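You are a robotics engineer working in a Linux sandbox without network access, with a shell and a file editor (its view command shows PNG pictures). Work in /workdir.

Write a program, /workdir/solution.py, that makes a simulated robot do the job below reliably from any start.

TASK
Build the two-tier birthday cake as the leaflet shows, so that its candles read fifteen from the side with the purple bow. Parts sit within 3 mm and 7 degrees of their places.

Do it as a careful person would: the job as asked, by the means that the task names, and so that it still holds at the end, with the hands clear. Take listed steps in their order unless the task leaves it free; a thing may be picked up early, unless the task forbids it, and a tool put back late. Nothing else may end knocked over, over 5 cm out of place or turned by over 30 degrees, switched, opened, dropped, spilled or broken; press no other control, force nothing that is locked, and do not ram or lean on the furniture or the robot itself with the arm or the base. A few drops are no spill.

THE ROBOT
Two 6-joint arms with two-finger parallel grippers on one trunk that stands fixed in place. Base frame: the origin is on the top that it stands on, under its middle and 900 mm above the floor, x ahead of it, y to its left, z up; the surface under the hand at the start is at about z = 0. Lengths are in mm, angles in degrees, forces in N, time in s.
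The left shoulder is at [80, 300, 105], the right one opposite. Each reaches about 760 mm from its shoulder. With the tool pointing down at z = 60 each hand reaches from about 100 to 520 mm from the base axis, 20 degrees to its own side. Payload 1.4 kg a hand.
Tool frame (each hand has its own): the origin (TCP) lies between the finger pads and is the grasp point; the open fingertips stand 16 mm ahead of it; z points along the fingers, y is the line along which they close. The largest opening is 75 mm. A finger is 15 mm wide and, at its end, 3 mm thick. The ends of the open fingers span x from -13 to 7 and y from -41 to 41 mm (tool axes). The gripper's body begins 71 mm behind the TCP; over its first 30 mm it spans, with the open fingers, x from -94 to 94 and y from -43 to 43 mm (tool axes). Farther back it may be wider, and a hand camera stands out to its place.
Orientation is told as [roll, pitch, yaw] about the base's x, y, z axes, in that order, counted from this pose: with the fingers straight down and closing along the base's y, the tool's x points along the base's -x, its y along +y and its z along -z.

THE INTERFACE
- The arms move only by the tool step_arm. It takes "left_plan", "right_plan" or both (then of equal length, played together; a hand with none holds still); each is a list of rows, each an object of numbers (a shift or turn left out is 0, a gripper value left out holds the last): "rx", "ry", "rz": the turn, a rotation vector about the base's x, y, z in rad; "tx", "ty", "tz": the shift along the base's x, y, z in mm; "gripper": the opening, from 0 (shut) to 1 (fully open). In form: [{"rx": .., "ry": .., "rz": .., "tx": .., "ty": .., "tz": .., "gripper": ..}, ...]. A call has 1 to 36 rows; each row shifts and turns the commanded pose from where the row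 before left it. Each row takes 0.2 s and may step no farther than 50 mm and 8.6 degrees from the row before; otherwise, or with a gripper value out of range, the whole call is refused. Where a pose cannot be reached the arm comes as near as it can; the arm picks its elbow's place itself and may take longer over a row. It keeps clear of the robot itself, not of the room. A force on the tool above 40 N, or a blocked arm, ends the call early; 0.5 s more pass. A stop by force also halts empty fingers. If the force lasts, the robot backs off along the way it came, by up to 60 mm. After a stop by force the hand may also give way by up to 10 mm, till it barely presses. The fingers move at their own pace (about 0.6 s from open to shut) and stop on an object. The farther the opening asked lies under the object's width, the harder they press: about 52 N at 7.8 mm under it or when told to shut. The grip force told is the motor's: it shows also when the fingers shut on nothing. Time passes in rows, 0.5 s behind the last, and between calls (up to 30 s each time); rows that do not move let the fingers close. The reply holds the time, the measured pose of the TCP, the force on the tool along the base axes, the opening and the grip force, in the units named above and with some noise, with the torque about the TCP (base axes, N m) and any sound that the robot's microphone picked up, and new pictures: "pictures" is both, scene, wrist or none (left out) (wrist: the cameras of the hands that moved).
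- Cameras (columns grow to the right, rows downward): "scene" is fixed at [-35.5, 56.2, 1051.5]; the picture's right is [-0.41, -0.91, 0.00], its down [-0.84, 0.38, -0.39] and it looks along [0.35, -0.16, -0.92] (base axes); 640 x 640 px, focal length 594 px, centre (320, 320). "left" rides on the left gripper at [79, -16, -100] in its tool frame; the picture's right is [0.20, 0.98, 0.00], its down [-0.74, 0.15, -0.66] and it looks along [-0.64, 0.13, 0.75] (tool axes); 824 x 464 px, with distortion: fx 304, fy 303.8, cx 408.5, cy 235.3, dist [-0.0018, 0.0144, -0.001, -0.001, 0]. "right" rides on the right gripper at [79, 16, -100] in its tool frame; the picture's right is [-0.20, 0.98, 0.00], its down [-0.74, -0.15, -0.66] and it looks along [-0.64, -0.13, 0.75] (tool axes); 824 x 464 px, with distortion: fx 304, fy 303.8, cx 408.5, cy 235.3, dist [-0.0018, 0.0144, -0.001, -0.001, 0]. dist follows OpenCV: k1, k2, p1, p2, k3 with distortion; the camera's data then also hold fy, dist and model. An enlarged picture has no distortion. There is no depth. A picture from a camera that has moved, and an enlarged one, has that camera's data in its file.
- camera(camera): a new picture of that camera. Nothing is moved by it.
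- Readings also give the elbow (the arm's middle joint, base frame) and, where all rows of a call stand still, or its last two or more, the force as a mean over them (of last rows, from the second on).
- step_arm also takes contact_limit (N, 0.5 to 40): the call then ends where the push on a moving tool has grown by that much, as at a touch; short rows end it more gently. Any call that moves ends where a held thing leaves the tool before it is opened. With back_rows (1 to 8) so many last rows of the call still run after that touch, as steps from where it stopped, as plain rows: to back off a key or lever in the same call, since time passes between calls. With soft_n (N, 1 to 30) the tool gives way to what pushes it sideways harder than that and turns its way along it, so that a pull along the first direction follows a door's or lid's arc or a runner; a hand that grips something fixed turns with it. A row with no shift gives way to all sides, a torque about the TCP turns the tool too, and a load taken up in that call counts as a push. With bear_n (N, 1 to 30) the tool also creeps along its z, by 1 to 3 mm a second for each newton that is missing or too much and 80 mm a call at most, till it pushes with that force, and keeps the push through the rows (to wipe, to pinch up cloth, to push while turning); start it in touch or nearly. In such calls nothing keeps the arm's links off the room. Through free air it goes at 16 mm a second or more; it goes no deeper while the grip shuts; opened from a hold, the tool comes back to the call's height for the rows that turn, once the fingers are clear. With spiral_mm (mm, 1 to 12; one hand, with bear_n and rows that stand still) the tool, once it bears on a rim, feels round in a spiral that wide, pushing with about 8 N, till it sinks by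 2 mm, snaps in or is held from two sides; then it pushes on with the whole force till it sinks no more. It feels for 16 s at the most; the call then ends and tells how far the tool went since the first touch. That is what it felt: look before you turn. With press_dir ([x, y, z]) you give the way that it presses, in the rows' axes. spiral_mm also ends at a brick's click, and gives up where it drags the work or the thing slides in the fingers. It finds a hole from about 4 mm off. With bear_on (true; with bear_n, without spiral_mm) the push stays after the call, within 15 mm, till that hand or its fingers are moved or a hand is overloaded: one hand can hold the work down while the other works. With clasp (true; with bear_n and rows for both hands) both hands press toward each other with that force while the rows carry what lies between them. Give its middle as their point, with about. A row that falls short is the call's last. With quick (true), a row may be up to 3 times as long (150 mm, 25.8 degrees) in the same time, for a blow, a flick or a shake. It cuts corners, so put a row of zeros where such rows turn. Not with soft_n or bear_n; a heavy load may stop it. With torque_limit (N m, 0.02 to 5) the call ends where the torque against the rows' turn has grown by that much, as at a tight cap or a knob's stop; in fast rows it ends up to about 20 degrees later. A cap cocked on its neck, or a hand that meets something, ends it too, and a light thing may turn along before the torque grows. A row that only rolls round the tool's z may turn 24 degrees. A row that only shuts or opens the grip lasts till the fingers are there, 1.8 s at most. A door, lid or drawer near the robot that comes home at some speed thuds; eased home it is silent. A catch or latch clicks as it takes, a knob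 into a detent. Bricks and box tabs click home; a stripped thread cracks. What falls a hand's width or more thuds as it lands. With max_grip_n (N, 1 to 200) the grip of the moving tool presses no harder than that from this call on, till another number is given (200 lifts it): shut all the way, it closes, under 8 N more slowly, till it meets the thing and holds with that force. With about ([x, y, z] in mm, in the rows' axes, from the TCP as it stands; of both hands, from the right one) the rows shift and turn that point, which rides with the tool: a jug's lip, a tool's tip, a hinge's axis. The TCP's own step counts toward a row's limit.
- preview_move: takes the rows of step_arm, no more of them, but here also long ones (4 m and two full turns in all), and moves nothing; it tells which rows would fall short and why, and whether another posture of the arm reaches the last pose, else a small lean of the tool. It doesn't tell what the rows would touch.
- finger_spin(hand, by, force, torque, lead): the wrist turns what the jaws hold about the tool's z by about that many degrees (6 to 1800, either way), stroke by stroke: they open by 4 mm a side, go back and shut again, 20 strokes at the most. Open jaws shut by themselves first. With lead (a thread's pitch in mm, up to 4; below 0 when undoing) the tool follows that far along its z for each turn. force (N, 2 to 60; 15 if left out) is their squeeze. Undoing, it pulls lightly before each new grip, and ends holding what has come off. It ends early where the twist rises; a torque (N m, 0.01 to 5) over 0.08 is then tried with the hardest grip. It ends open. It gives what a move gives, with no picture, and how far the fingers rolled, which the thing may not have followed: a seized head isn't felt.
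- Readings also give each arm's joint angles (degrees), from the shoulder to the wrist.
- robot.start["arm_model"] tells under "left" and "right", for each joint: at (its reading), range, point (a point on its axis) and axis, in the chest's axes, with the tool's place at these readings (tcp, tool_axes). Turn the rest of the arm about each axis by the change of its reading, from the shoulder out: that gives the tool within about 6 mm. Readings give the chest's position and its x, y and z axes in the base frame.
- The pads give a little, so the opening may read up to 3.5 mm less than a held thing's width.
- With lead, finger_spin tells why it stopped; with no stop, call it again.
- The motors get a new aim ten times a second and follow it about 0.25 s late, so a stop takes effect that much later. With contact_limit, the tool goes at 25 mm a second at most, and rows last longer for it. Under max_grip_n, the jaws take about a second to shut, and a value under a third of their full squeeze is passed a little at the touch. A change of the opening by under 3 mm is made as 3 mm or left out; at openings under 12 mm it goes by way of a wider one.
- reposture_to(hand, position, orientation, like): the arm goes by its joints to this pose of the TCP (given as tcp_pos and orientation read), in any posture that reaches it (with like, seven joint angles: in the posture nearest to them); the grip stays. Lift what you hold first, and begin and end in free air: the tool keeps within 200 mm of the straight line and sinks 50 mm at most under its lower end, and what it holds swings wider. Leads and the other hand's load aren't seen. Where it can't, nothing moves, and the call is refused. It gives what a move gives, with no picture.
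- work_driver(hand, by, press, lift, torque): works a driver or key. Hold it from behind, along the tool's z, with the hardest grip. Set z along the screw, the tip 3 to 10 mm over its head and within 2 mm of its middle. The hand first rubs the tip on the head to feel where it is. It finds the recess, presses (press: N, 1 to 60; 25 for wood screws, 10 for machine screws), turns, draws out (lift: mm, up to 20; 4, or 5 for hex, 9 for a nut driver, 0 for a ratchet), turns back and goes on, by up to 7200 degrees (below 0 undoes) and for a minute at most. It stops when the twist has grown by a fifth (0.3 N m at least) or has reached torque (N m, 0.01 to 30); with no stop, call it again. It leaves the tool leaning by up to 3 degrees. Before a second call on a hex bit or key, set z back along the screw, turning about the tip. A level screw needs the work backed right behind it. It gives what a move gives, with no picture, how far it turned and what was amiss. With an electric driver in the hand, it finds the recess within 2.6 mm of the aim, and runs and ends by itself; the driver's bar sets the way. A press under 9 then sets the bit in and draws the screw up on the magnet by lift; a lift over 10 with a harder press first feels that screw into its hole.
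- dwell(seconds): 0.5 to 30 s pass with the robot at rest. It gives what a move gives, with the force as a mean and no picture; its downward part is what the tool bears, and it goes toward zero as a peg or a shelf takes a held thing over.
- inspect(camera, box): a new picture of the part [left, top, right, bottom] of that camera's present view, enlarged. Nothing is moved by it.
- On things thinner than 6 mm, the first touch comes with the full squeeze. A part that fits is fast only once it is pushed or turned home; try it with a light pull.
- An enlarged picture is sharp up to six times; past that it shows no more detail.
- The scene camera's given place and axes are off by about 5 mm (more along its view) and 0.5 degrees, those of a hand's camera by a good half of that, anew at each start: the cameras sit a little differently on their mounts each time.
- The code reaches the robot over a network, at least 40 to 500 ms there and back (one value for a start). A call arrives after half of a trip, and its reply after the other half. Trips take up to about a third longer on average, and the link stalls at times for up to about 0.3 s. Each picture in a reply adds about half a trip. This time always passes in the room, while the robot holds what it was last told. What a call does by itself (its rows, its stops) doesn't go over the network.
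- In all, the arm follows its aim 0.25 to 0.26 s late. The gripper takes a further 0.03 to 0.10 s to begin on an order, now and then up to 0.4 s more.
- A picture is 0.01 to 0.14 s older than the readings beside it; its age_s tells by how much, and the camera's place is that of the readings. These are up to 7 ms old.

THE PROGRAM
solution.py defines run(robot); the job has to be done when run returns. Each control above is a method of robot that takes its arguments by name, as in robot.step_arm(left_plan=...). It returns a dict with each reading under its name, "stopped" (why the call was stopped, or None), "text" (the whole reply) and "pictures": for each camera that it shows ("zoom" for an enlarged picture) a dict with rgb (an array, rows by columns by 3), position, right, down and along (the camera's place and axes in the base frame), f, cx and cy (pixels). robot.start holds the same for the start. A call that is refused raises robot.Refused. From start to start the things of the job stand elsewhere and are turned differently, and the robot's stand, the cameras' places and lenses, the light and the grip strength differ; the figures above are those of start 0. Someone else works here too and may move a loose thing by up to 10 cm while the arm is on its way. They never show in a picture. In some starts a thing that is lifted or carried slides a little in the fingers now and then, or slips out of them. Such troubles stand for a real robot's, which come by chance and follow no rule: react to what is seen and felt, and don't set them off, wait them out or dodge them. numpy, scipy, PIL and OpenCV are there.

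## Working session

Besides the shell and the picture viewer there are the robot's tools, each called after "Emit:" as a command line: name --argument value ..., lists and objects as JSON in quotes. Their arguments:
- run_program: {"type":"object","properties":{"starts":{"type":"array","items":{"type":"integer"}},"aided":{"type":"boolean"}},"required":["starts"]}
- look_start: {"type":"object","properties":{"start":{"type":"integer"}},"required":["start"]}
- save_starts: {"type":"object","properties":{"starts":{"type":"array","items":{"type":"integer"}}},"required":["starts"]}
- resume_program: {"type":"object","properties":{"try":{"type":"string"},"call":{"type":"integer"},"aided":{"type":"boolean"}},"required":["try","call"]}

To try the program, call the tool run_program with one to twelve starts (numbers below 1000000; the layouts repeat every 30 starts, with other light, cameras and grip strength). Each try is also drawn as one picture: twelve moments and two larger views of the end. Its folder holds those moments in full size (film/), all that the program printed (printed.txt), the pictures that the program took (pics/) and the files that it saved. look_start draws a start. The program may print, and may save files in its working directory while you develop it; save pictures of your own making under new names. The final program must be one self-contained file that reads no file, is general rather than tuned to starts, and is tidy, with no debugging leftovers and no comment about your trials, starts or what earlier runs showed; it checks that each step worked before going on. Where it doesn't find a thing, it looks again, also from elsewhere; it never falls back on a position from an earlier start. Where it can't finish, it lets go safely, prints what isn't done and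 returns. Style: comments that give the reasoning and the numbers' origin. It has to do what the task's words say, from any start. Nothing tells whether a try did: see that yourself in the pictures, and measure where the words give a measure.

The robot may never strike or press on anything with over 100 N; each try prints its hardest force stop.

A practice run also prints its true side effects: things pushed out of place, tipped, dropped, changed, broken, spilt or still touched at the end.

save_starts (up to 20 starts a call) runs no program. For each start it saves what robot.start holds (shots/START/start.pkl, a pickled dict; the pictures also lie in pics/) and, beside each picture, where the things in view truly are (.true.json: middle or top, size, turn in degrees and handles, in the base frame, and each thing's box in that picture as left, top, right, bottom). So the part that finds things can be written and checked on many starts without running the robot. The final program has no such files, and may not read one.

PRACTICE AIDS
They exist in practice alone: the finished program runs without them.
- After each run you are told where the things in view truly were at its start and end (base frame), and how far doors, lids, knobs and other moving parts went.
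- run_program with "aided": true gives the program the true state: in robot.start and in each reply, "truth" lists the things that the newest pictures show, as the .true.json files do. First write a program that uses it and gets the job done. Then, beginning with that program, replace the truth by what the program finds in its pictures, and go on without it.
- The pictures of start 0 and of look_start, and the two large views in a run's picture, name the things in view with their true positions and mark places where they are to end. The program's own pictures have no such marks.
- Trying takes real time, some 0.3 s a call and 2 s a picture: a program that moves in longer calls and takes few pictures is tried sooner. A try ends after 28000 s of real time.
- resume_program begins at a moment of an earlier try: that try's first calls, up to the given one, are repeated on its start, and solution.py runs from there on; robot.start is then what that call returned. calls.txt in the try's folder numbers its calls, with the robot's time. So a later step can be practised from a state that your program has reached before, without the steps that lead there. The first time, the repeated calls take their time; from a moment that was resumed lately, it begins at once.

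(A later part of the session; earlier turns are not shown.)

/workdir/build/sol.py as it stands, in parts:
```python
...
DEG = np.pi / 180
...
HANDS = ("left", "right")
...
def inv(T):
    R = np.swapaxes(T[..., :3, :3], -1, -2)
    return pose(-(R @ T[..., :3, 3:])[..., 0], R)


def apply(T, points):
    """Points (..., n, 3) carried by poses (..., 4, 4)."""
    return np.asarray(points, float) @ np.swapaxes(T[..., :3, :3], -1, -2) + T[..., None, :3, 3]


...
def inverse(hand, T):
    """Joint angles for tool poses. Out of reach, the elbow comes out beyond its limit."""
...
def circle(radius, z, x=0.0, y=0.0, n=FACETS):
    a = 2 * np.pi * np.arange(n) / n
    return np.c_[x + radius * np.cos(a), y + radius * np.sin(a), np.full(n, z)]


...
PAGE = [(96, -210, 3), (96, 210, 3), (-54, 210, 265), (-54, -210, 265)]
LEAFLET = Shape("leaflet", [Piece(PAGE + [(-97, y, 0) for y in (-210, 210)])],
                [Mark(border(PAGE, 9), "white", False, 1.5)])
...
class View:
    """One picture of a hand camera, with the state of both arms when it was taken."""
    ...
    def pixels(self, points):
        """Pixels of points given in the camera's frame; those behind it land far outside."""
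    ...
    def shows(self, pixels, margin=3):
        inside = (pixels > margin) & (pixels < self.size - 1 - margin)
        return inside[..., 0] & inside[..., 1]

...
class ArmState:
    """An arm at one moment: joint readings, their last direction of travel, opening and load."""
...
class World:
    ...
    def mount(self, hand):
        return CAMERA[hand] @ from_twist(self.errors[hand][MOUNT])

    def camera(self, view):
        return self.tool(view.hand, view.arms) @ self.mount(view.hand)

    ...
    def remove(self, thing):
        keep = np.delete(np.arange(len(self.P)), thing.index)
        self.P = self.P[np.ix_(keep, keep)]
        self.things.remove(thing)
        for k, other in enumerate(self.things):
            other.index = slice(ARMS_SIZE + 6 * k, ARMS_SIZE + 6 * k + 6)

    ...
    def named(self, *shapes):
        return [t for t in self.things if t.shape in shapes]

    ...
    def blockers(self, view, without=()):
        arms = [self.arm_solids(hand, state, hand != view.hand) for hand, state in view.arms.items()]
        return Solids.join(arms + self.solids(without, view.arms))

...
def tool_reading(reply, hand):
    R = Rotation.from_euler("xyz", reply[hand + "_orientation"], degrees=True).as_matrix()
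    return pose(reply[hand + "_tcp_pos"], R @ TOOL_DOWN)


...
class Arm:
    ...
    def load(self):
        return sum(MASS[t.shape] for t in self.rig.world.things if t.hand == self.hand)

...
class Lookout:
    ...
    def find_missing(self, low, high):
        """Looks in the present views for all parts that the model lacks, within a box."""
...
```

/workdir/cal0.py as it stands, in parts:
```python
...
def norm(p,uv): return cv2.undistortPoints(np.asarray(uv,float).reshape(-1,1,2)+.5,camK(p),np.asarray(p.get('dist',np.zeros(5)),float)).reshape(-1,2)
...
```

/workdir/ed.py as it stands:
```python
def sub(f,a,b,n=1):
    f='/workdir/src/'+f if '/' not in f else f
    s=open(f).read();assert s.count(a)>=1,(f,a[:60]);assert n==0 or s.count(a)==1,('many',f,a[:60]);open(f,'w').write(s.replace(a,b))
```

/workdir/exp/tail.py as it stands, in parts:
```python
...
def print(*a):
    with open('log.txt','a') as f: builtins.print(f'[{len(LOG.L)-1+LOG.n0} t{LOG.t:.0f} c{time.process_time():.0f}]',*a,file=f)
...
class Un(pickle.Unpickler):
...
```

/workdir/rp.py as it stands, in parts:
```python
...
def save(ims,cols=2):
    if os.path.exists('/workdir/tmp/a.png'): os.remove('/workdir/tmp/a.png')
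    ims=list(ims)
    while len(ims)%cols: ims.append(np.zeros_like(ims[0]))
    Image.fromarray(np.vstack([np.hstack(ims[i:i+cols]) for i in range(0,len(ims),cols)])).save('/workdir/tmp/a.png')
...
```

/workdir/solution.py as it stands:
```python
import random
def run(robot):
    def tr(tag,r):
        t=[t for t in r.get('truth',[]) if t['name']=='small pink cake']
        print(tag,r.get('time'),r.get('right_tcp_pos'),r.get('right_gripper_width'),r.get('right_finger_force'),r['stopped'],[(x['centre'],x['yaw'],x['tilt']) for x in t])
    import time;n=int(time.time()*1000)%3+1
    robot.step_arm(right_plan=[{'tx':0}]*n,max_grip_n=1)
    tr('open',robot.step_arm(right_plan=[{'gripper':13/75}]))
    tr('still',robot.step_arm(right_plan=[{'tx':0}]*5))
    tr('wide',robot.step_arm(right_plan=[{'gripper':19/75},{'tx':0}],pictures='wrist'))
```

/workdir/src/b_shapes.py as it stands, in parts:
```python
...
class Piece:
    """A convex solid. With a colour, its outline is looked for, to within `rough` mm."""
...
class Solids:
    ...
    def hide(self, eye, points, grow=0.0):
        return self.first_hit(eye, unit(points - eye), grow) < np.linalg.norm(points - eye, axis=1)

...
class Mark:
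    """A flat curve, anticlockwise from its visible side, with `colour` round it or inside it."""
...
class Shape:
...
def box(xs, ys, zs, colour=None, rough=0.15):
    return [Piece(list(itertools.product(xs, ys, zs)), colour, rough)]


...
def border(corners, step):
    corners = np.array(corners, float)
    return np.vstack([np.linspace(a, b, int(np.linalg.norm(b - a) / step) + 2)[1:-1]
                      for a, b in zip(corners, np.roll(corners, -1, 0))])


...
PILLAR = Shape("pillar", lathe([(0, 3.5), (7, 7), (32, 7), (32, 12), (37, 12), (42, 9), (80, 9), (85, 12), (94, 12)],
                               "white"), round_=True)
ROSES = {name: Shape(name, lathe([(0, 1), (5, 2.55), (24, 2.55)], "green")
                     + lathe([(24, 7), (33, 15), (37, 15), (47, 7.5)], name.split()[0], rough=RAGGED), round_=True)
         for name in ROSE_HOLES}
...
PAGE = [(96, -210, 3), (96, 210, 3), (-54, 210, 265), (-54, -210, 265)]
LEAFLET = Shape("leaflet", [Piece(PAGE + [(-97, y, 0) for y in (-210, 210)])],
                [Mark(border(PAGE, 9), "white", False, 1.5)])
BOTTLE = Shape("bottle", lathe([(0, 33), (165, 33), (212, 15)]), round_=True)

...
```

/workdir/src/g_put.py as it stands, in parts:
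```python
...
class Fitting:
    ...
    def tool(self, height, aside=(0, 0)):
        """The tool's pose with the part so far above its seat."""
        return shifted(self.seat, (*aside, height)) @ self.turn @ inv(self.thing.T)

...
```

```bash
cd /workdir; f(){ grep -v "  see" runs/027_start$1/log.txt | grep -v "gauge\|poke\|change_side\|sits \|let go" | awk -v A=$2 -v B=$3 '{n=substr($1,2)+0; if(n>=A&&n<=B)print}' | cut -c1-260; }; f 203 60 180; echo; f 181 503 900; echo; f 190 400 620; python3 - <<'E'
import pickle
TR=pickle.load(open('/workdir/tmp/truth30.pkl','rb'))
for s in (23,1,10): print(s,[(t['name'][:9],[int(x) for x in t['centre']],t['tilt'],int(t['yaw'])) for t in TR[s] if any(k in t['name'] for k in ('rose','pillar','trimm','leaf','bottle'))])
E
```

```text
[68 t172 c69] find_missing [('candle 1', 1.17, [171, -267, 42], 1), ('candle 5', 1.12, [174, -344, 43], 3), ('yellow rose', 1.01, [294, 295, 20], 63), ('yellow rose', 0.82, [329, 232, 32], 2), ('red rose', 1.14, [536, 174, 31], 138), ('red rose', 0.67, [608, 3
[68 t172 c69] checkpoint 68
[68 t172 c71] plan_pick pillar left cost 0.7 w24 z90 lean 30 at None from [536. 348.  10.] tilt 0 (1s)
[77 t213 c71] shut (23.0, 21.6) (0s)
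[80 t216 c71] plan_held pillar left cost 0.5 w25 z90 lean 30 at None (0s)
[106 t245 c72] checkpoint 106
[106 t245 c73] plan_pick pillar left cost 0.7 w24 z90 lean 30 at None from [433. 168.   9.] tilt 1 (0s)
[115 t257 c73] shut (23.0, 22.6) (0s)
[118 t260 c73] plan_held pillar left cost 0.5 w25 z90 lean 30 at None (0s)
[143 t286 c74] checkpoint 143
[143 t286 c75] plan_pick pillar left cost 0.7 w24 z90 lean 30 at None from [397. 295.  10.] tilt 1 (0s)
[152 t299 c76] shut (23.0, 21.5) (0s)
[155 t302 c76] plan_held pillar left cost 0.5 w25 z88 lean 30 at None (0s)
[180 t325 c77] checkpoint 180
[180 t325 c77] plan_pick pillar left cost inf w24 z79 lean 160 at None from [ 615. -454.   -1.] tilt 11 (0s)
[180 t325 c78] plan_pick pillar left cost inf w24 z79 lean 160 at None from [ 615. -454.   -1.] tilt 11 (1s)
[180 t325 c78] SETBACK no grip suits the pillar
[180 t325 c78] no grip suits the pillar

[503 t1042 c131] plan_held yellow rose right cost 1.5 w32 z45 lean 43 at None (0s)
[534 t1098 c132] checkpoint 534
[641 t1394 c138] find_missing [] (2s)
[641 t1394 c138] checkpoint 641
[736 t1646 c145] find_missing [] (3s)
[736 t1646 c145] checkpoint 736
[837 t1909 c152] find_missing [] (2s)
[837 t1909 c152] checkpoint 837

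[435 t706 c84] checkpoint 435
[435 t706 c84] plan_pick yellow rose left cost inf w30 z33 lean 170 at None from [678. 130.  39.] tilt 135 (0s)
[435 t706 c84] plan_pick red rose left cost 8.1 w30 z37 lean 70 at None from [569. 327.   1.] tilt 64 (0s)
[447 t723 c85] shut (29.4, 22.5) (0s)
[450 t725 c85] plan_held red rose left cost 1.1 w31 z43 lean 73 at None (0s)
[485 t767 c86] checkpoint 485
[485 t767 c87] plan_pick yellow rose left cost inf w30 z33 lean 170 at None from [678. 130.  39.] tilt 135 (0s)
[485 t767 c91] plan_pick yellow rose left cost 22.4 w30 z34 lean 100 at None from [678. 130.  39.] tilt 135 (4s)
[500 t790 c91] shut (28.5, 22.5) (0s)
[500 t790 c91] SETBACK the left arm would pass a joint's limit
[506 t795 c91] the left arm would pass a joint's limit
[506 t795 c91] checkpoint 506
[506 t795 c91] plan_pick yellow rose left cost inf w30 z33 lean 170 at None from [679. 129.  38.] tilt 132 (0s)
[506 t795 c92] plan_pick yellow rose left cost inf w30 z33 lean 170 at None from [679. 129.  38.] tilt 132 (1s)
[506 t795 c92] SETBACK no grip suits the yellow rose
[506 t795 c92] no grip suits the yellow rose
[525 t836 c94] find_missing [('yellow rose', 1.14, [664, 132, 22], 136)] (2s)
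[525 t836 c94] seek yellow rose (2s)
[525 t836 c94] checkpoint 525
[525 t836 c94] plan_pick yellow rose left cost inf w30 z33 lean 170 at None from [677. 141.  39.] tilt 136 (0s)
[525 t836 c95] plan_pick yellow rose left cost inf w30 z33 lean 170 at None from [677. 141.  39.] tilt 136 (0s)
[525 t836 c95] SETBACK no grip suits the yellow rose
[525 t836 c95] no grip suits the yellow rose
[543 t883 c97] find_missing [('yellow rose', 1.17, [664, 132, 23], 136)] (1s)
[543 t883 c97] seek yellow rose (2s)
[543 t883 c97] checkpoint 543
[543 t883 c97] plan_pick yellow rose left cost inf w30 z33 lean 170 at None from [677. 141.  40.] tilt 136 (0s)
[543 t883 c97] plan_pick yellow rose left cost inf w30 z33 lean 170 at None from [677. 141.  40.] tilt 136 (0s)
[543 t883 c97] SETBACK no grip suits the yellow rose
[543 t883 c97] no grip suits the yellow rose
[563 t939 c99] find_missing [('yellow rose', 1.14, [665, 132, 22], 137)] (1s)
[563 t939 c99] seek yellow rose (2s)
[563 t939 c99] checkpoint 563
[563 t939 c99] plan_pick yellow rose left cost inf w30 z33 lean 170 at None from [678. 141.  39.] tilt 137 (0s)
[563 t939 c99] plan_pick yellow rose left cost inf w30 z33 lean 170 at None from [678. 141.  39.] tilt 137 (0s)
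[563 t939 c99] SETBACK no grip suits the yellow rose
[563 t939 c99] no grip suits the yellow rose
[582 t992 c102] find_missing [('yellow rose', 1.14, [665, 132, 22], 138)] (2s)
[582 t992 c102] seek yellow rose (2s)
[582 t992 c102] checkpoint 582
[582 t992 c102] plan_pick yellow rose left cost inf w30 z33 lean 170 at None from [678. 141.  40.] tilt 138 (0s)
[582 t992 c103] plan_pick yellow rose left cost inf w30 z33 lean 170 at None from [678. 141.  40.] tilt 138 (1s)
[582 t992 c103] SETBACK no grip suits the yellow rose
[582 t992 c103] no grip suits the yellow rose
[600 t1035 c105] find_missing [('yellow rose', 1.11, [665, 132, 23], 137)] (1s)
[600 t1035 c105] seek yellow rose (2s)
[600 t1035 c105] checkpoint 600
[600 t1035 c105] plan_pick yellow rose left cost inf w30 z33 lean 170 at None from [677. 142.  40.] tilt 137 (0s)
[600 t1035 c105] plan_pick yellow rose left cost inf w30 z33 lean 170 at None from [677. 142.  40.] tilt 137 (0s)
[600 t1035 c105] SETBACK no grip suits the yellow rose
[600 t1035 c105] no grip suits the yellow rose
[618 t1081 c108] find_missing [('yellow rose', 1.12, [665, 132, 22], 136)] (2s)
[618 t1081 c108] seek yellow rose (2s)
[618 t1081 c108] checkpoint 618
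[618 t1081 c108] plan_pick yellow rose left cost inf w30 z33 lean 170 at None from [678. 142.  39.] tilt 136 (0s)
[618 t1081 c109] plan_pick yellow rose left cost inf w30 z33 lean 170 at None from [678. 142.  39.] tilt 136 (1s)
[618 t1081 c109] SETBACK no grip suits the yellow rose
[618 t1081 c109] no grip suits the yellow rose
23 [('white cak', [431, 169, 57], 0, -49), ('white cak', [535, 349, 57], 0, 57), ('white cak', [396, 295, 57], 0, -110), ('white cak', [528, 66, 15], 90, -2), ('red rose ', [612, 329, 11], 65, -79), ('red rose ', [534, 175, 32], 137, 156), ('yellow ro', [328, 232, 34], 0, -92), ('yellow ro', [293, 296, 21], 65, 7), ('dark trim', [418, 255, 22], 0, -90), ('water bot', [382, 412, 7], 0, -90), ('leaflet', [550, -118, 133], 0, -90), ('water bot', [678, 304, 106], 0, -98)]
1 [('white cak', [602, 355, 12], 90, -116), ('white cak', [552, 425, 20], 100, 95), ('white cak', [285, 214, 47], 0, -101), ('white cak', [427, 289, 57], 0, 25), ('red rose ', [667, 291, 11], 65, -38), ('red rose ', [520, 175, 14], 65, 21), ('yellow ro', [438, 268, 32], 137, 166), ('yellow ro', [364, 479, 36], 4, 100), ('dark trim', [418, 355, 22], 0, -90), ('leaflet', [558, -14, 133], 0, -90), ('water bot', [382, 512, 7], 0, -90), ('water bot', [678, 404, 106], 0, -98)]
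10 [('white cak', [322, 282, 57], 0, -163), ('white cak', [426, 272, 21], 97, 6), ('white cak', [284, 265, 20], 100, -46), ('white cak', [388, 78, 57], 0, -44), ('red rose ', [571, 302, 11], 65, 61), ('red rose ', [317, 210, 34], 180, 175), ('yellow ro', [439, 315, 15], 90, -160), ('water bot', [381, 315, 7], 0, -87), ('leaflet', [548, -220, 133], 0, -90), ('dark trim', [418, 155, 22], 0, -90), ('water bot', [678, 204, 106], 0, -98), ('yellow ro', [661, 126, 22], 137, -72)]
```

```bash
cd /workdir; python3 - <<'E'
import pickle,numpy as np
TR=pickle.load(open('/workdir/tmp/truth30.pkl','rb'))
for s in range(30):
    lf=[t for t in TR[s] if 'leaf' in t['name']][0];o=''
    for t in TR[s]:
        if any(k in t['name'] for k in ('rose','pillar','crown')):
            c=np.array(t['centre']);d=c-lf['centre'];r=np.hypot(c[0]-60,c[1]-300)
            if d[0]>-110 and abs(d[1])<245: o+=f" LEAF {t['name'][:9]} rel {d[:2].astype(int)} z{c[2]:.0f} t{t['tilt']}"
            elif r>560 and c[1]>-100: o+=f" FAR {t['name'][:9]} {c.astype(int)} r{r:.0f} t{t['tilt']}"
    print(s,np.array(lf['centre'][:2]).astype(int),int(lf['yaw']),o)
E
python3 - <<'E'
from PIL import Image
a=[Image.open(f'/workdir/shots/{s}/pics/000_scene.png').convert('RGB') for s in (23,1)]
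im=Image.new('RGB',(1280,640));im.paste(a[0],(0,0));im.paste(a[1],(640,0));im.save('/workdir/tmp/a.png')
E
```

```text
0 [ 548 -170] -90  LEAF yellow ro rel [-56 228] z11 t65
1 [558 -14] -90  FAR red rose  [667 291  11] r607 t65 LEAF red rose  rel [-38 189] z14 t65
2 [555 -35] -91 
3 [ 554 -113] -91 
4 [ 530 -239] -89  FAR white cak [549  18  47] r564 t0
5 [ 547 -210] -89 
6 [ 548 -220] -90  FAR red rose  [614  60  11] r604 t65
7 [ 526 -237] -90  FAR red rose  [615 109  15] r587 t90 LEAF yellow ro rel [-106  241] z22 t137
8 [549 -50] -91  LEAF red rose  rel [-26 230] z11 t65
9 [543 -57] -90 
10 [ 548 -220] -90  FAR yellow ro [661 126  22] r626 t137
11 [ 548 -172] -89 
12 [ 551 -138] -89  FAR yellow ro [656 152  11] r614 t65
13 [ 548 -120] -90 
14 [ 553 -138] -89 
15 [ 548 -220] -90  FAR yellow ro [644  94  11] r619 t65 FAR red rose  [647 146  11] r607 t65
16 [ 548 -120] -90  FAR red rose  [626 372  11] r571 t65
17 [ 555 -114] -91  LEAF red rose  rel [-104  110] z11 t65
18 [ 554 -144] -92  FAR red rose  [617 202  11] r566 t65
19 [ 548 -220] -90  FAR red rose  [601  65  22] r590 t137
20 [ 558 -237] -90  LEAF red rose  rel [-56 240] z22 t137
21 [ 554 -140] -92 
22 [ 557 -207] -90 
23 [ 550 -118] -90  LEAF white cak rel [-22 184] z15 t90
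24 [ 555 -214] -92 
25 [ 548 -220] -90  FAR red rose  [635 159  11] r592 t65
26 [553 -77] -91  FAR red rose  [658 396  11] r606 t65
27 [ 549 -226] -91  LEAF white cak rel [-10 242] z47 t0
28 [ 555 -256] -90  FAR white cak [612 140  12] r575 t90 FAR yellow ro [639  88  15] r617 t90
29 [ 554 -140] -88  FAR yellow ro [682 149  11] r640 t65
```

View /workdir/tmp/a.png

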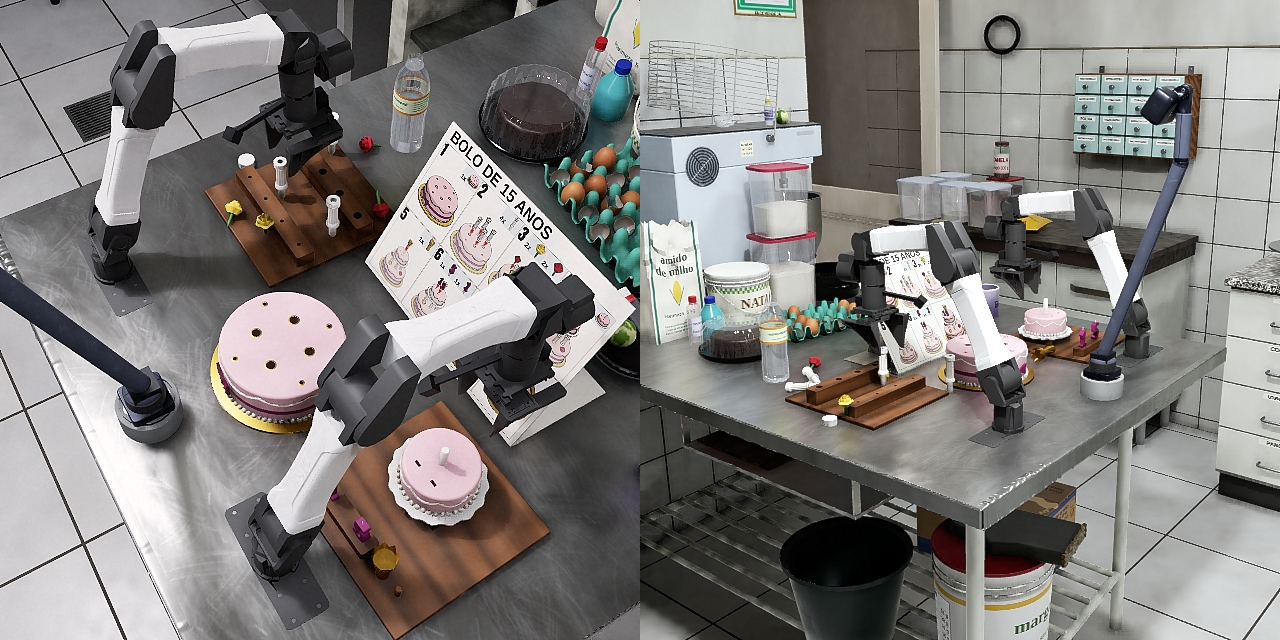

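```bash
cd /workdir; cat > tmp/lf.py <<'E'
import sys;sys.path.insert(0,'/workdir')
from rp import *
import rp
run=sys.argv[1];tgt=np.array(eval(sys.argv[2]),float)
d='/workdir/runs/'+run;L=pickle.load(open(d+'/log.pkl','rb'));fs={}
f=sorted(glob.glob(d+'/ck*.pkl'),key=lambda f:int(f.split('ck')[1][:-4]))[2];rp.LOG=None
w=Un(open(f,'rb')).load().world;lf=w.named(LEAFLET)[0]
for f in sorted(glob.glob(d+'/pics/*.png'),key=lambda f:int(os.path.basename(f).split('_')[0])): fs.setdefault(os.path.basename(f)[:-4].split('_',1)[1],[]).append(f)
C=[]
for i,(n,k,r) in enumerate(L):
    for c,p in r['pictures'].items():
        f=fs[c].pop(0)
        if c=='scene': continue
        st={h:ArmState(inverse(h,tool_reading(r,h)),np.zeros(6),r[h+'_gripper_width']) for h in HANDS}
        cam=w.tool(c,st)@w.mount(c);loc=apply(inv(cam),tgt[None])[0];e=apply(inv(lf.T),cam[None,:3,3])[0]
        behind=(e-PAGE[0])@np.array([262,0,150])/302
        if loc[2]>0 and abs(loc[0]/loc[2])<1.2 and abs(loc[1]/loc[2])<.7 and e[1]<-230: C.append((behind/np.linalg.norm(loc),i,f,p,st,c))
C.sort(key=lambda c:c[0]);print(len(C),[(round(c[0],2),c[1]) for c in C[:10]])
ims=[]
for _,i,f,p,st,c in C[:4]:
    p=dict(p,rgb=np.array(Image.open(f).convert('RGB')));v=View(c,p,st);im=v.rgb.copy();cam=w.camera(v)
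    for X in list(apply(lf.T,LEAFLET.corners))+[tgt]:
        u=v.pixels(apply(inv(cam),X[None]))[0];cv2.circle(im,(int(u[0]),int(u[1])),3,(0,255,0),1)
    ims.append(im)
save(ims)
E
python3 tmp/lf.py 027_start203 "(528,66,15)"
```

```text
67 [(np.float64(0.05), 1152), (np.float64(0.08), 655), (np.float64(0.09), 947), (np.float64(0.16), 446), (np.float64(0.17), 1132), (np.float64(0.17), 65), (np.float64(0.25), 563), (np.float64(0.31), 74), (np.float64(0.32), 926), (np.float64(0.32), 337)]
```

View /workdir/tmp/a.png

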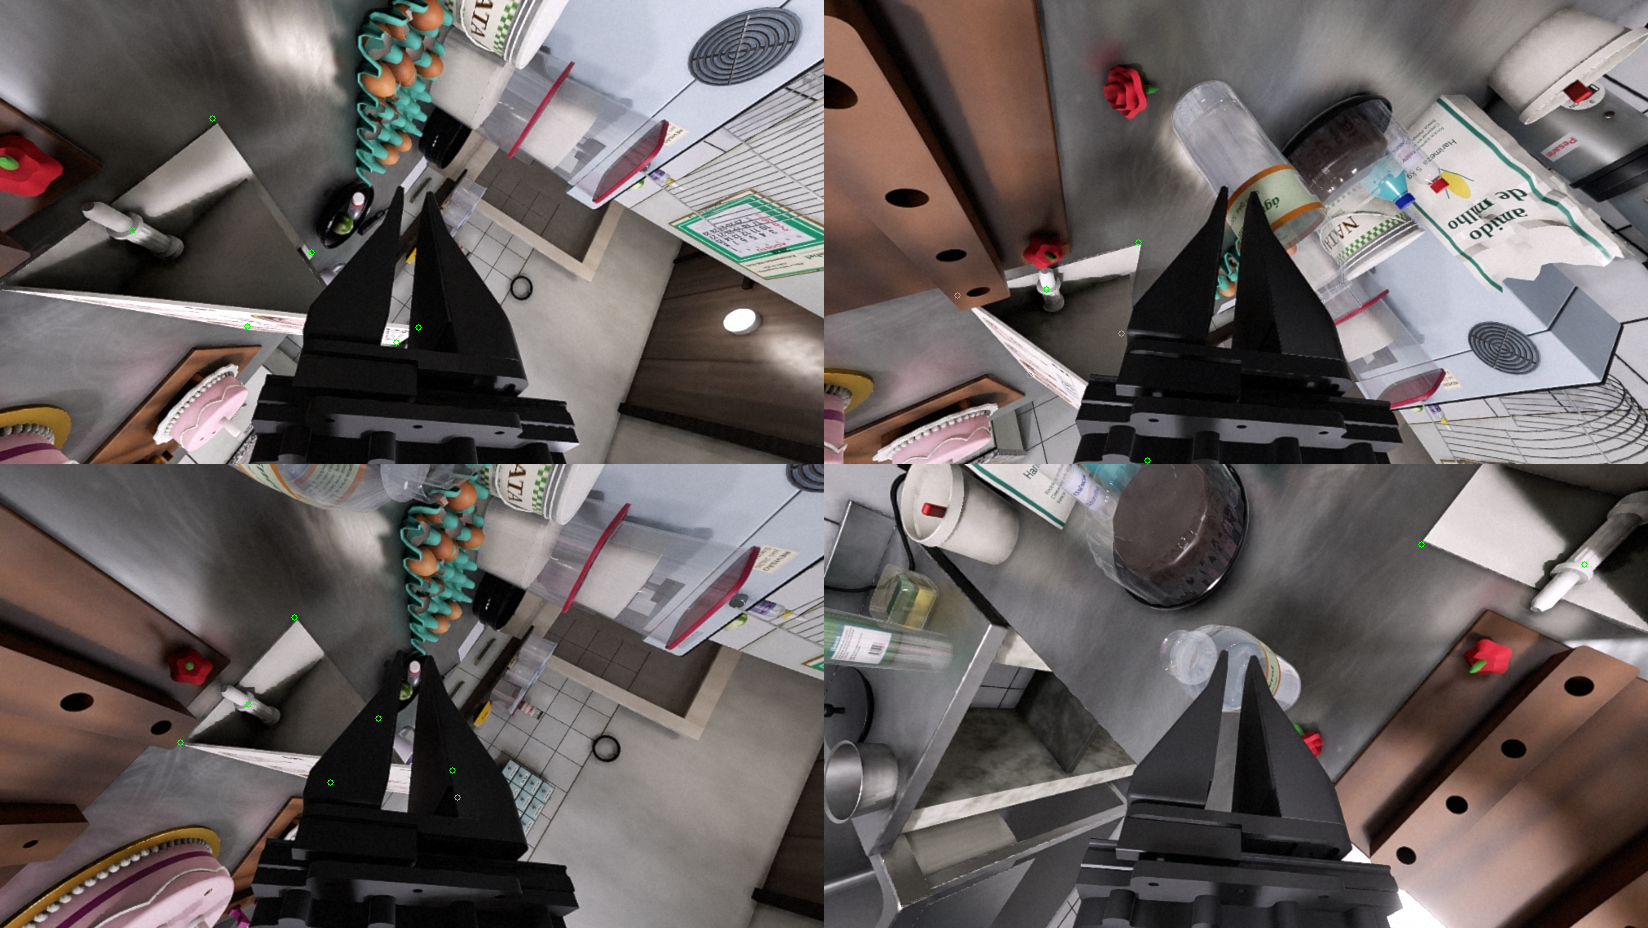

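```bash
cd /workdir; python3 - <<'E'
from ed import sub
sub('b_shapes.py','''LEAFLET = Shape("leaflet", [Piece(PAGE + [(-97, y, 0) for y in (-210, 210)])],
                [Mark(border(PAGE, 9), "white", False, 1.5)])
''','''# Its stand is a tent of three sheets, open at both ends: a part may lie in there.
LEAFLET = Shape("leaflet", [Piece([(x + inward, y, z) for x, z in ends for y in (-210, 210) for inward in (0, thick)])
                            for ends, thick in ((((96, 3), (-54, 265)), -4), (((-97, 0), (-58, 265)), 4))]
                + box((-97, 96), (-210, 210), (0, 3)), [Mark(border(PAGE, 9), "white", False, 1.5)])
''')
E
cat > tmp/lf2.py <<'E'
import sys;sys.path.insert(0,'/workdir')
from rp import *
import rp
def setup(run,ck,tgt,count=5,after=0):
    tgt=np.array(tgt,float)
    d='/workdir/runs/'+run;L=pickle.load(open(d+'/log.pkl','rb'));fs={};rp.LOG=None
    job=Un(open(f'{d}/ck{ck}.pkl','rb')).load();w=job.world;lf=w.named(LEAFLET)[0]
    for f in sorted(glob.glob(d+'/pics/*.png'),key=lambda f:int(os.path.basename(f).split('_')[0])): fs.setdefault(os.path.basename(f)[:-4].split('_',1)[1],[]).append(f)
    C=[];st={}
    for i,(n,k,r) in enumerate(L):
        if 'left_tcp_pos' in r:
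            for h in HANDS:
                q=inverse(h,tool_reading(r,h));tr=np.zeros(6)
                if h in st: tr=np.clip(st[h].travel+(q-st[h].q)/(.5*DEG),-1,1)
                st[h]=ArmState(q,tr,r[h+'_gripper_width'])
        for c,p in r['pictures'].items():
            f=fs[c].pop(0)
            if c=='scene' or i<after: continue
            v=View(c,dict(p,rgb=np.zeros((464,824,3),np.uint8)),dict(st));cam=w.camera(v);loc=apply(inv(cam),tgt[None])
            if v.shows(v.pixels(loc),25)[0] and np.linalg.norm(loc)<420 and not w.blockers(v).hide(cam[:3,3],tgt[None])[0]: C.append((np.linalg.norm(loc),i,f,p,dict(st),c))
    C.sort(key=lambda c:c[0]);print(len(C),[(round(c[0]),c[1]) for c in C[:14]])
    V=[View(c,dict(p,rgb=np.array(Image.open(f).convert('RGB'))),st) for _,i,f,p,st,c in C[:count]]
    return job,w,V
if __name__=='__main__':
  for run,ck,tgt,sh in (('027_start203',180,(528,66,15),PILLAR),('027_start181',534,(520,175,14),ROSES['red rose'])):
    job,w,V=setup(run,ck,tgt,12,ck)
    for t in w.named(sh):
        if t.T[0,3]>600: w.remove(t)
    for vs in (V[:4],V[4:8],V[8:12]):
        t0=time.time();job.rig.views=vs;r=job.eyes.find_missing(np.array(tgt)*(1,1,0)+(-90,-90,6),np.array(tgt)*(1,1,0)+(90,90,100))
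        print([(t.shape.name,round(t.score,2),(t.T@t.shape.middle)[:3,3].round(),t.T[:3,2].round(2)) for t in r],time.time()-t0)
        for t in r: w.remove(t)
E
python3 tmp/lf2.py
```

```text
6 [(363, 1152), (376, 892), (385, 926), (391, 818), (400, 337), (406, 446)]
[] 3.056358575820923
[] 1.7858970165252686
[] 0.004805326461791992
9 [(332, 828), (338, 730), (347, 1119), (358, 1027), (377, 1062), (393, 614), (407, 858), (414, 680), (419, 1091)]
[] 0.43360304832458496
[] 0.32702064514160156
[] 0.08804798126220703
```

```bash
cd /workdir; ls; wc -l src/*.py; ls runs | tail -30; cat exp/cap.py; cat build.py
```

```text
__pycache__
build
build.py
cal0.py
cal1.py
cm.py
dv.py
ed.py
exp
fitk.py
g0.py
jl.py
kin0.py
lg.py
log.txt
mont.py
pics
rect.py
rp.py
runs
shots
solution.py
src
src_bak_026
src_bak_027
src_bak_1430
src_bak_1600
src_bak_2230
start0
surv.py
tmp
tr.py
   180 src/a_geo.py
   244 src/b_shapes.py
   461 src/c_vision.py
   347 src/d_find.py
   180 src/e_plan.py
   253 src/e_take.py
   301 src/f_move.py
   239 src/g_look.py
   135 src/g_put.py
   289 src/h_job.py
  2629 total
039_start229
039_start230
039_start231
040_start220
040_start222
040_start223
040_start228
040_start229
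040_start230
041_start228
042_start220
043_start228
044_start220
045_start118
045_start220
045_start223
045_start228
045_start229
045_start230
046_start220
047_start118
047_start220
047_start228
047_start229
047_start230
048_start183
049_start183
050_start183
051_start183
052_start183
T_CAP=2500
import glob,sys,os
s='\n\n'.join(open(f).read() for f in sorted(glob.glob('/workdir/'+os.environ.get('SRC','src')+'/*.py')))
os.makedirs('/workdir/build',exist_ok=True)
if not os.path.exists('/workdir/build/sol.py') or open('/workdir/build/sol.py').read()!=s: open('/workdir/build/sol.py','w').write(s)
if sys.argv[0].endswith('build.py'):
    if 'final' in sys.argv: open('/workdir/solution.py','w').write(s)
    if 'dev' in sys.argv:
        a=[x for x in sys.argv[2:] if not x.endswith('.py')];r=(a[0],int(a[1])) if a else None
        x=''.join(open(f).read() for f in sys.argv[2:] if f.endswith('.py'))
        open('/workdir/solution.py','w').write('import os\nos.environ["OPENBLAS_NUM_THREADS"]="1"\n'+s+f'\nRESUME={r!r}\n'+open('/workdir/exp/tail.py').read()+x)
```

```bash
cd /workdir; cat src/g_look.py
```

```text
# ---------------------------------------------------------------- looking

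# Postures (degrees) that show the table from many sides and with all joints well turned, so that
# the arms' errors can be told apart. They and the ways between them keep the hand above the
# height of the cakes, and away from the far side, where tall things stand.
SURVEY = {
    "right": [(26, -2, 106, 78, -65, 22), (43, 8, 80, 74, -19, 98), (14, -31, 110, 75, -52, 100), (-5, -48, 120, 78, -48, 61),
              (34, -37, 99, 76, 26, -49), (-9, -42, 79, 72, 39, -110), (-48, -5, 77, 72, -3, -109), (-10, -16, 83, 79, 54, -56)],
    "left": [(-33, -46, 122, 79, 73, -42), (-34, -39, 82, 80, 56, -96), (-10, -13, 92, 81, 31, -88), (-16, -14, 67, 60, 5, -106),
             (21, 14, 48, 77, 5, -111), (-38, 14, 65, 79, -14, 6), (-40, -6, 61, 78, -32, 71), (-21, -20, 53, 68, 20, 110),
             (-10, 8, 74, 80, -46, 94), (13, 1, 91, 75, -42, 100), (3, -26, 91, 79, -59, 55)]}
PARTS = [*CANDLES.values(), *2 * list(ROSES.values()), *4 * [PILLAR], CROWN]
UNSEEN = Solids.of(box((150, 760), (-700, 700), (0, 112)))      # where parts may stand that are not yet found
FITS, FITS_WELL = 0.55, 0.68      # shares of an outline found: true poses reach the first, wrong ones seldom the second
ASTRAY = 135         # how far from its last place a part is sought first: it may have been moved by 100 mm


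def rate(thing, fits):
    """How well a thing fits in some views, at best as well as its worst colour; and the colours seen."""
    found = {colour: max(lines.found.get(colour, -1) for _, lines in fits) for colour in thing.shape.samples if fits}
    found = {colour: share for colour, share in found.items() if share >= 0}
    return (min(np.mean([lines.share for _, lines in fits]), *found.values()) if found else 0), set(found)


class Lookout:
    """Takes the pictures that keep the world's model true."""

    def __init__(self, rig):
        self.rig, self.world = rig, rig.world
        self.cake, self.ghosts = None, []

    def look(self, hand, *things):
        """Takes a picture and learns from it. Gives the share of each thing's outline found; nan if out of sight."""
        view = self.rig.picture(hand)
        for landmark in [self.cake, *self.world.named(*BOARDS.values())]:
            if landmark not in things:
                self.world.measure(view, landmark, need=0.65)
        fits = [self.world.measure(view, thing, need=FITS) for thing in things]
        return [np.nan if lines is None else lines.share for lines in fits]

    def view_from(self, hand, points, seen_from=(), extra=(), without=(), **options):
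        """Moves a hand's camera to where it sees the points; tells whether it got there."""
        if any(t.hand == hand for t in self.world.things):
            return False
        other = self.world.arm_solids(OTHER[hand], self.world.arms[OTHER[hand]])
        blockers = Solids.join(self.world.solids(without) + [other] + [s for s in extra if s is not UNSEEN])
        for q in viewpoint(self.rig.space(hand, extra), points, seen_from, blockers=blockers, **options)[:3]:
            with contextlib.suppress(Setback):
                self.rig.go(hand, q, 10, extra, ask=False)
                return True
        return False

    def survey(self):
        """Finds the big things and the arms' errors, then the bow and the parts."""
        def visit(hand, q, width=2):
            arm = self.rig.arms[hand]
            # A posture that is not quite reached gives as good a view.
            with contextlib.suppress(Setback):
                arm.follow(arm.path_along([np.linspace(arm.state.q, q, 60)]), width)

        for hand in HANDS:
            # The fingers stay open on the way up: a part may be standing between them.
            visit(hand, HOME, None)
            self.rig.picture(hand)
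            visit(hand, PARKS[hand][0])
        for attempt in range(2):
            for hand, postures in SURVEY.items():
                visit(hand, HOME)
                # A second round raises the shoulder, which gives other views and only more clearance.
                for q in np.array(postures) * DEG - np.array([0, 8, 0, 0, 0, 0]) * DEG * attempt:
                    visit(hand, q)
                    self.rig.picture(hand)
                visit(hand, HOME)
                visit(hand, PARKS[hand][0])
            self.cake = find_landmarks(self.world, self.rig.views)
            if self.cake:
                break
        else:
            raise Setback("the large cake is not to be seen")
        find_bottle(self.world, self.rig.views)
        find_small_cake(self.world, self.rig.views, (100, -620, 0), (520, 200, 24))
        self.find_bow()
        self.cover((110, -620), (400, -100), 3)
        self.cover((150, -50), (690, 500), 3)
        self.find_missing(*TABLE)

    def cover(self, low, high, most, distance=(260, 400)):
        """Takes pictures of those places in a box that fewer than four views show, `most` at most."""
        points = np.stack(np.meshgrid(np.arange(low[0], high[0], 25), np.arange(low[1], high[1], 25), 24.0), -1).reshape(-1, 3)
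        points[np.linalg.norm(points[:, :2] - self.cake.T[:2, 3], axis=1) < 100, 2] += BIG_TOP - 10
        points = points[Solids.join(self.world.solids() + [ROOM]).gap(points, 0) > 8]
        near = np.linalg.norm(points[:, None] - points, axis=-1) < 130
        eyes, seen, lack = [], [], np.full(len(points), 4.0)

        def count(view):
            camera = self.world.camera(view)
            eyes.append(camera[:3, 3])
            seen.append(view.shows(view.pixels(apply(inv(camera), points))) & ~self.world.blockers(view).hide(eyes[-1], points))
            np.maximum(lack - seen[-1], 0, out=lack)

        for view in self.rig.views:
            count(view)
        for _ in range(most):
            if (near @ lack ** 2).max(initial=0) < 30:
                return
            which = near[(near @ lack ** 2).argmax()] & (lack > 0)
            before = [eye for eye, shown in zip(eyes, seen) if shown[which].mean() > 0.5]
            for hand in HANDS[::1 if points[which, 1].mean() > -60 else -1]:
                self.rig.make_way(OTHER[hand], extra=[UNSEEN])
                if self.view_from(hand, points[which], before, [UNSEEN], distance=distance, rise=(35, 80)):
                    self.look(hand)
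                    count(self.rig.views[-1])
                    which &= ~seen[-1]
                    break
            # What stays hidden must not use up all the pictures.
            lack[which] = np.maximum(lack[which] - 1, 0)

    def find_bow(self):
        """Turns the large cake's frame so that its x axis points at the bow."""
        for attempt in range(7):
            shares, seen = bow_shares(self.world, self.rig.views, self.cake)
            open_ = (shares > 0.05) | (seen < 0.6)
            if shares.max() > 0.4 or open_.sum() == 1:
                side = shares.argmax() if shares.max() > 0.4 else open_.argmax()
                self.world.reset(self.cake, self.cake.T @ pose(R=rot(2, side * np.pi / 2)), (0.7, 0.7, 0.2, 0.1, 0.1, 0.4))
                return
            # Of the sides that may have it, the one nearest to the robot is the easiest to see.
            sides = [self.cake.T @ pose(R=rot(2, k * np.pi / 2)) for k in np.flatnonzero(open_ | ~open_.any())]
            side = sorted(sides, key=lambda T: T[0, 0])[attempt // 2 % len(sides)]
            hand = "left" if side[1, 0] > -0.5 else "right"
            if self.view_from(hand, apply(side, BOW * (1.03, 1.03, 1)), extra=[UNSEEN], facing=side[:3, 0], rise=(30, 65)):
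                self.look(hand)
        raise Setback("the bow is not to be seen")

    def find_missing(self, low, high):
        """Looks in the present views for all parts that the model lacks, within a box."""
        known = list(self.world.things)
        if not self.world.named(SMALL_CAKE):
            find_small_cake(self.world, self.rig.views, (*low[:2], 0), (*high[:2], 24 if high[2] < 120 else 144))
        wanted = [shape for shape in dict.fromkeys(PARTS) for _ in range(PARTS.count(shape) - len(self.world.named(shape)))]
        likely = np.array([t.T[:3, :3] for t in self.world.named(BOARDS["right"], SMALL_CAKE)] or [np.eye(3)])
        if wanted:
            find_parts(self.world, self.rig.views, wanted, low, high, likely, self.ghosts)
        return [thing for thing in self.world.things if thing not in known]

    def look_round(self, things, count, measure=True, **options):
        """Takes pictures of things from several sides, with both hands if they get there. Gives the shares."""
        points = np.vstack([apply(self.world.where(t), t.shape.skin[:max(40 // len(things), 8)]) for t in things])
        near, far = HANDS[::1 if points[:, 1].mean() > -60 else -1]
        eyes, shares = [], []
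        for hand in (near, near, far, far, near, near):
            if len(eyes) < count:
                with contextlib.suppress(Setback):
                    self.rig.make_way(OTHER[hand])
                if self.view_from(hand, points, eyes, without=things, **options):
                    shares.append(self.look(hand, *things * measure))
                    eyes.append(self.world.camera(self.rig.views[-1])[:3, 3])
        return shares

    def seek(self, thing):
        """Forgets where a part was, and looks for it: right there, then round there, then everywhere."""
        middle = (self.world.where(thing) @ thing.shape.middle)[:3, 3]
        self.rig.stand_back()
        self.rig.views = []
        self.look_round([thing], 4, False, rise=(25, 65))
        found = [thing]
        for reach in (40, ASTRAY):
            low, high = np.maximum(middle - reach, TABLE[0]), np.minimum(middle + reach, TABLE[1])
            low[2], high[2] = TABLE[0][2], 280 if np.linalg.norm(middle[:2] - self.cake.T[:2, 3]) < 150 else TABLE[1][2]
            if reach == ASTRAY:
                self.cover(low, high, 6, (190, 320))
            for part in found:
                self.world.remove(part)
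            found = self.find_missing(low, high)
            for part in found:
                part.sought = True
            if any(part.shape is thing.shape and part.score > SURE for part in found):
                return
        if not any(part.shape is thing.shape for part in found):
            self.ghosts.append(middle)
            self.seek_everywhere()

    def seek_everywhere(self):
        self.rig.stand_back()
        self.rig.views = []
        self.cover(*TABLE, 22)
        self.find_missing(TABLE[0], (*TABLE[1][:2], 112))

    def gauge(self, thing, hands, spread_, *bases, wide=True):
        """Measures how a held part sits in the fingers, with these hands' cameras.

        Gives the colours that were made out; none if the part was not. wide: it may have swung far.
        """
        world, views = self.world, []
        if not self.rig.arms[thing.hand].holds():
            raise Setback(f"the {thing.shape.name} has slipped out")
        for hand in hands:
            self.look(hand, *bases)
            views.append(self.rig.views[-1])
        world.loosen(thing, spread_)
        # The whole small cake narrows about as much as its 12 mm dowel does between the fingers.
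        ratios = np.unique(np.minimum(world.arms[thing.hand].width / 12 + np.linspace(-0.01, 0.05, 5), 1))
        options = []
        for thing.looks in [SMALL_CAKE.squeezed(thing.T[1, :3], r) for r in ratios] if thing.shape is SMALL_CAKE else [thing.shape]:
            options.append((thing.looks, [(view, lines) for view in views for lines in [world.fit(view, thing)] if lines]))
        thing.looks, fits = max(options, key=lambda option: sum(lines.share for _, lines in option[1]))
        if wide and rate(thing, fits)[0] < FITS_WELL:
            fits = self.refind(thing, views, fits)
        share, colours = rate(thing, fits)
        if share < FITS:
            return set()
        for view, lines in fits:
            world.measure(view, thing, lines.T, FITS)
        return colours

    def refind(self, thing, views, fits):
        """Tries other poses for a held part, and moves it to one that fits clearly better. Gives the fits.

        It may have slid, or swung about the line along which the fingers close; a rose's round
        head may have rolled any way.
        """
        world, held, doubt = self.world, thing.T, self.world.P[thing.index].copy()
        poses = [pose(R=rot(1, swing * DEG)) @ held for swing in (0, 20, -20, 45, -45, 70, -70)]
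        if thing.shape in ROSES.values():
            head = pose((0, *STATIONS[thing.shape][0][0]))
            poses += list(held @ head @ pose(R=frame(spread(60), (0.36, 0.48, 0.8))) @ inv(head))
        best, colours = (max(rate(thing, fits)[0], FITS), None, fits), set(thing.shape.samples)
        for T in poses:
            world.reset(thing, T, (3.5, 9))
            others = line_up(world, views, thing)[1]
            share, seen = rate(thing, others)
            # A pose that hides what would tell against it is no evidence.
            share -= 0.03 if T is poses[0] else 0.15 if seen >= colours else 1
            best = max(best, (share, thing.T, others), key=lambda option: option[0])
        if best[1] is None:
            thing.T, world.P[thing.index], world.P[:, thing.index] = held, doubt, doubt.T
        else:
            world.reset(thing, best[1], (2, 5))
        return best[2]
```

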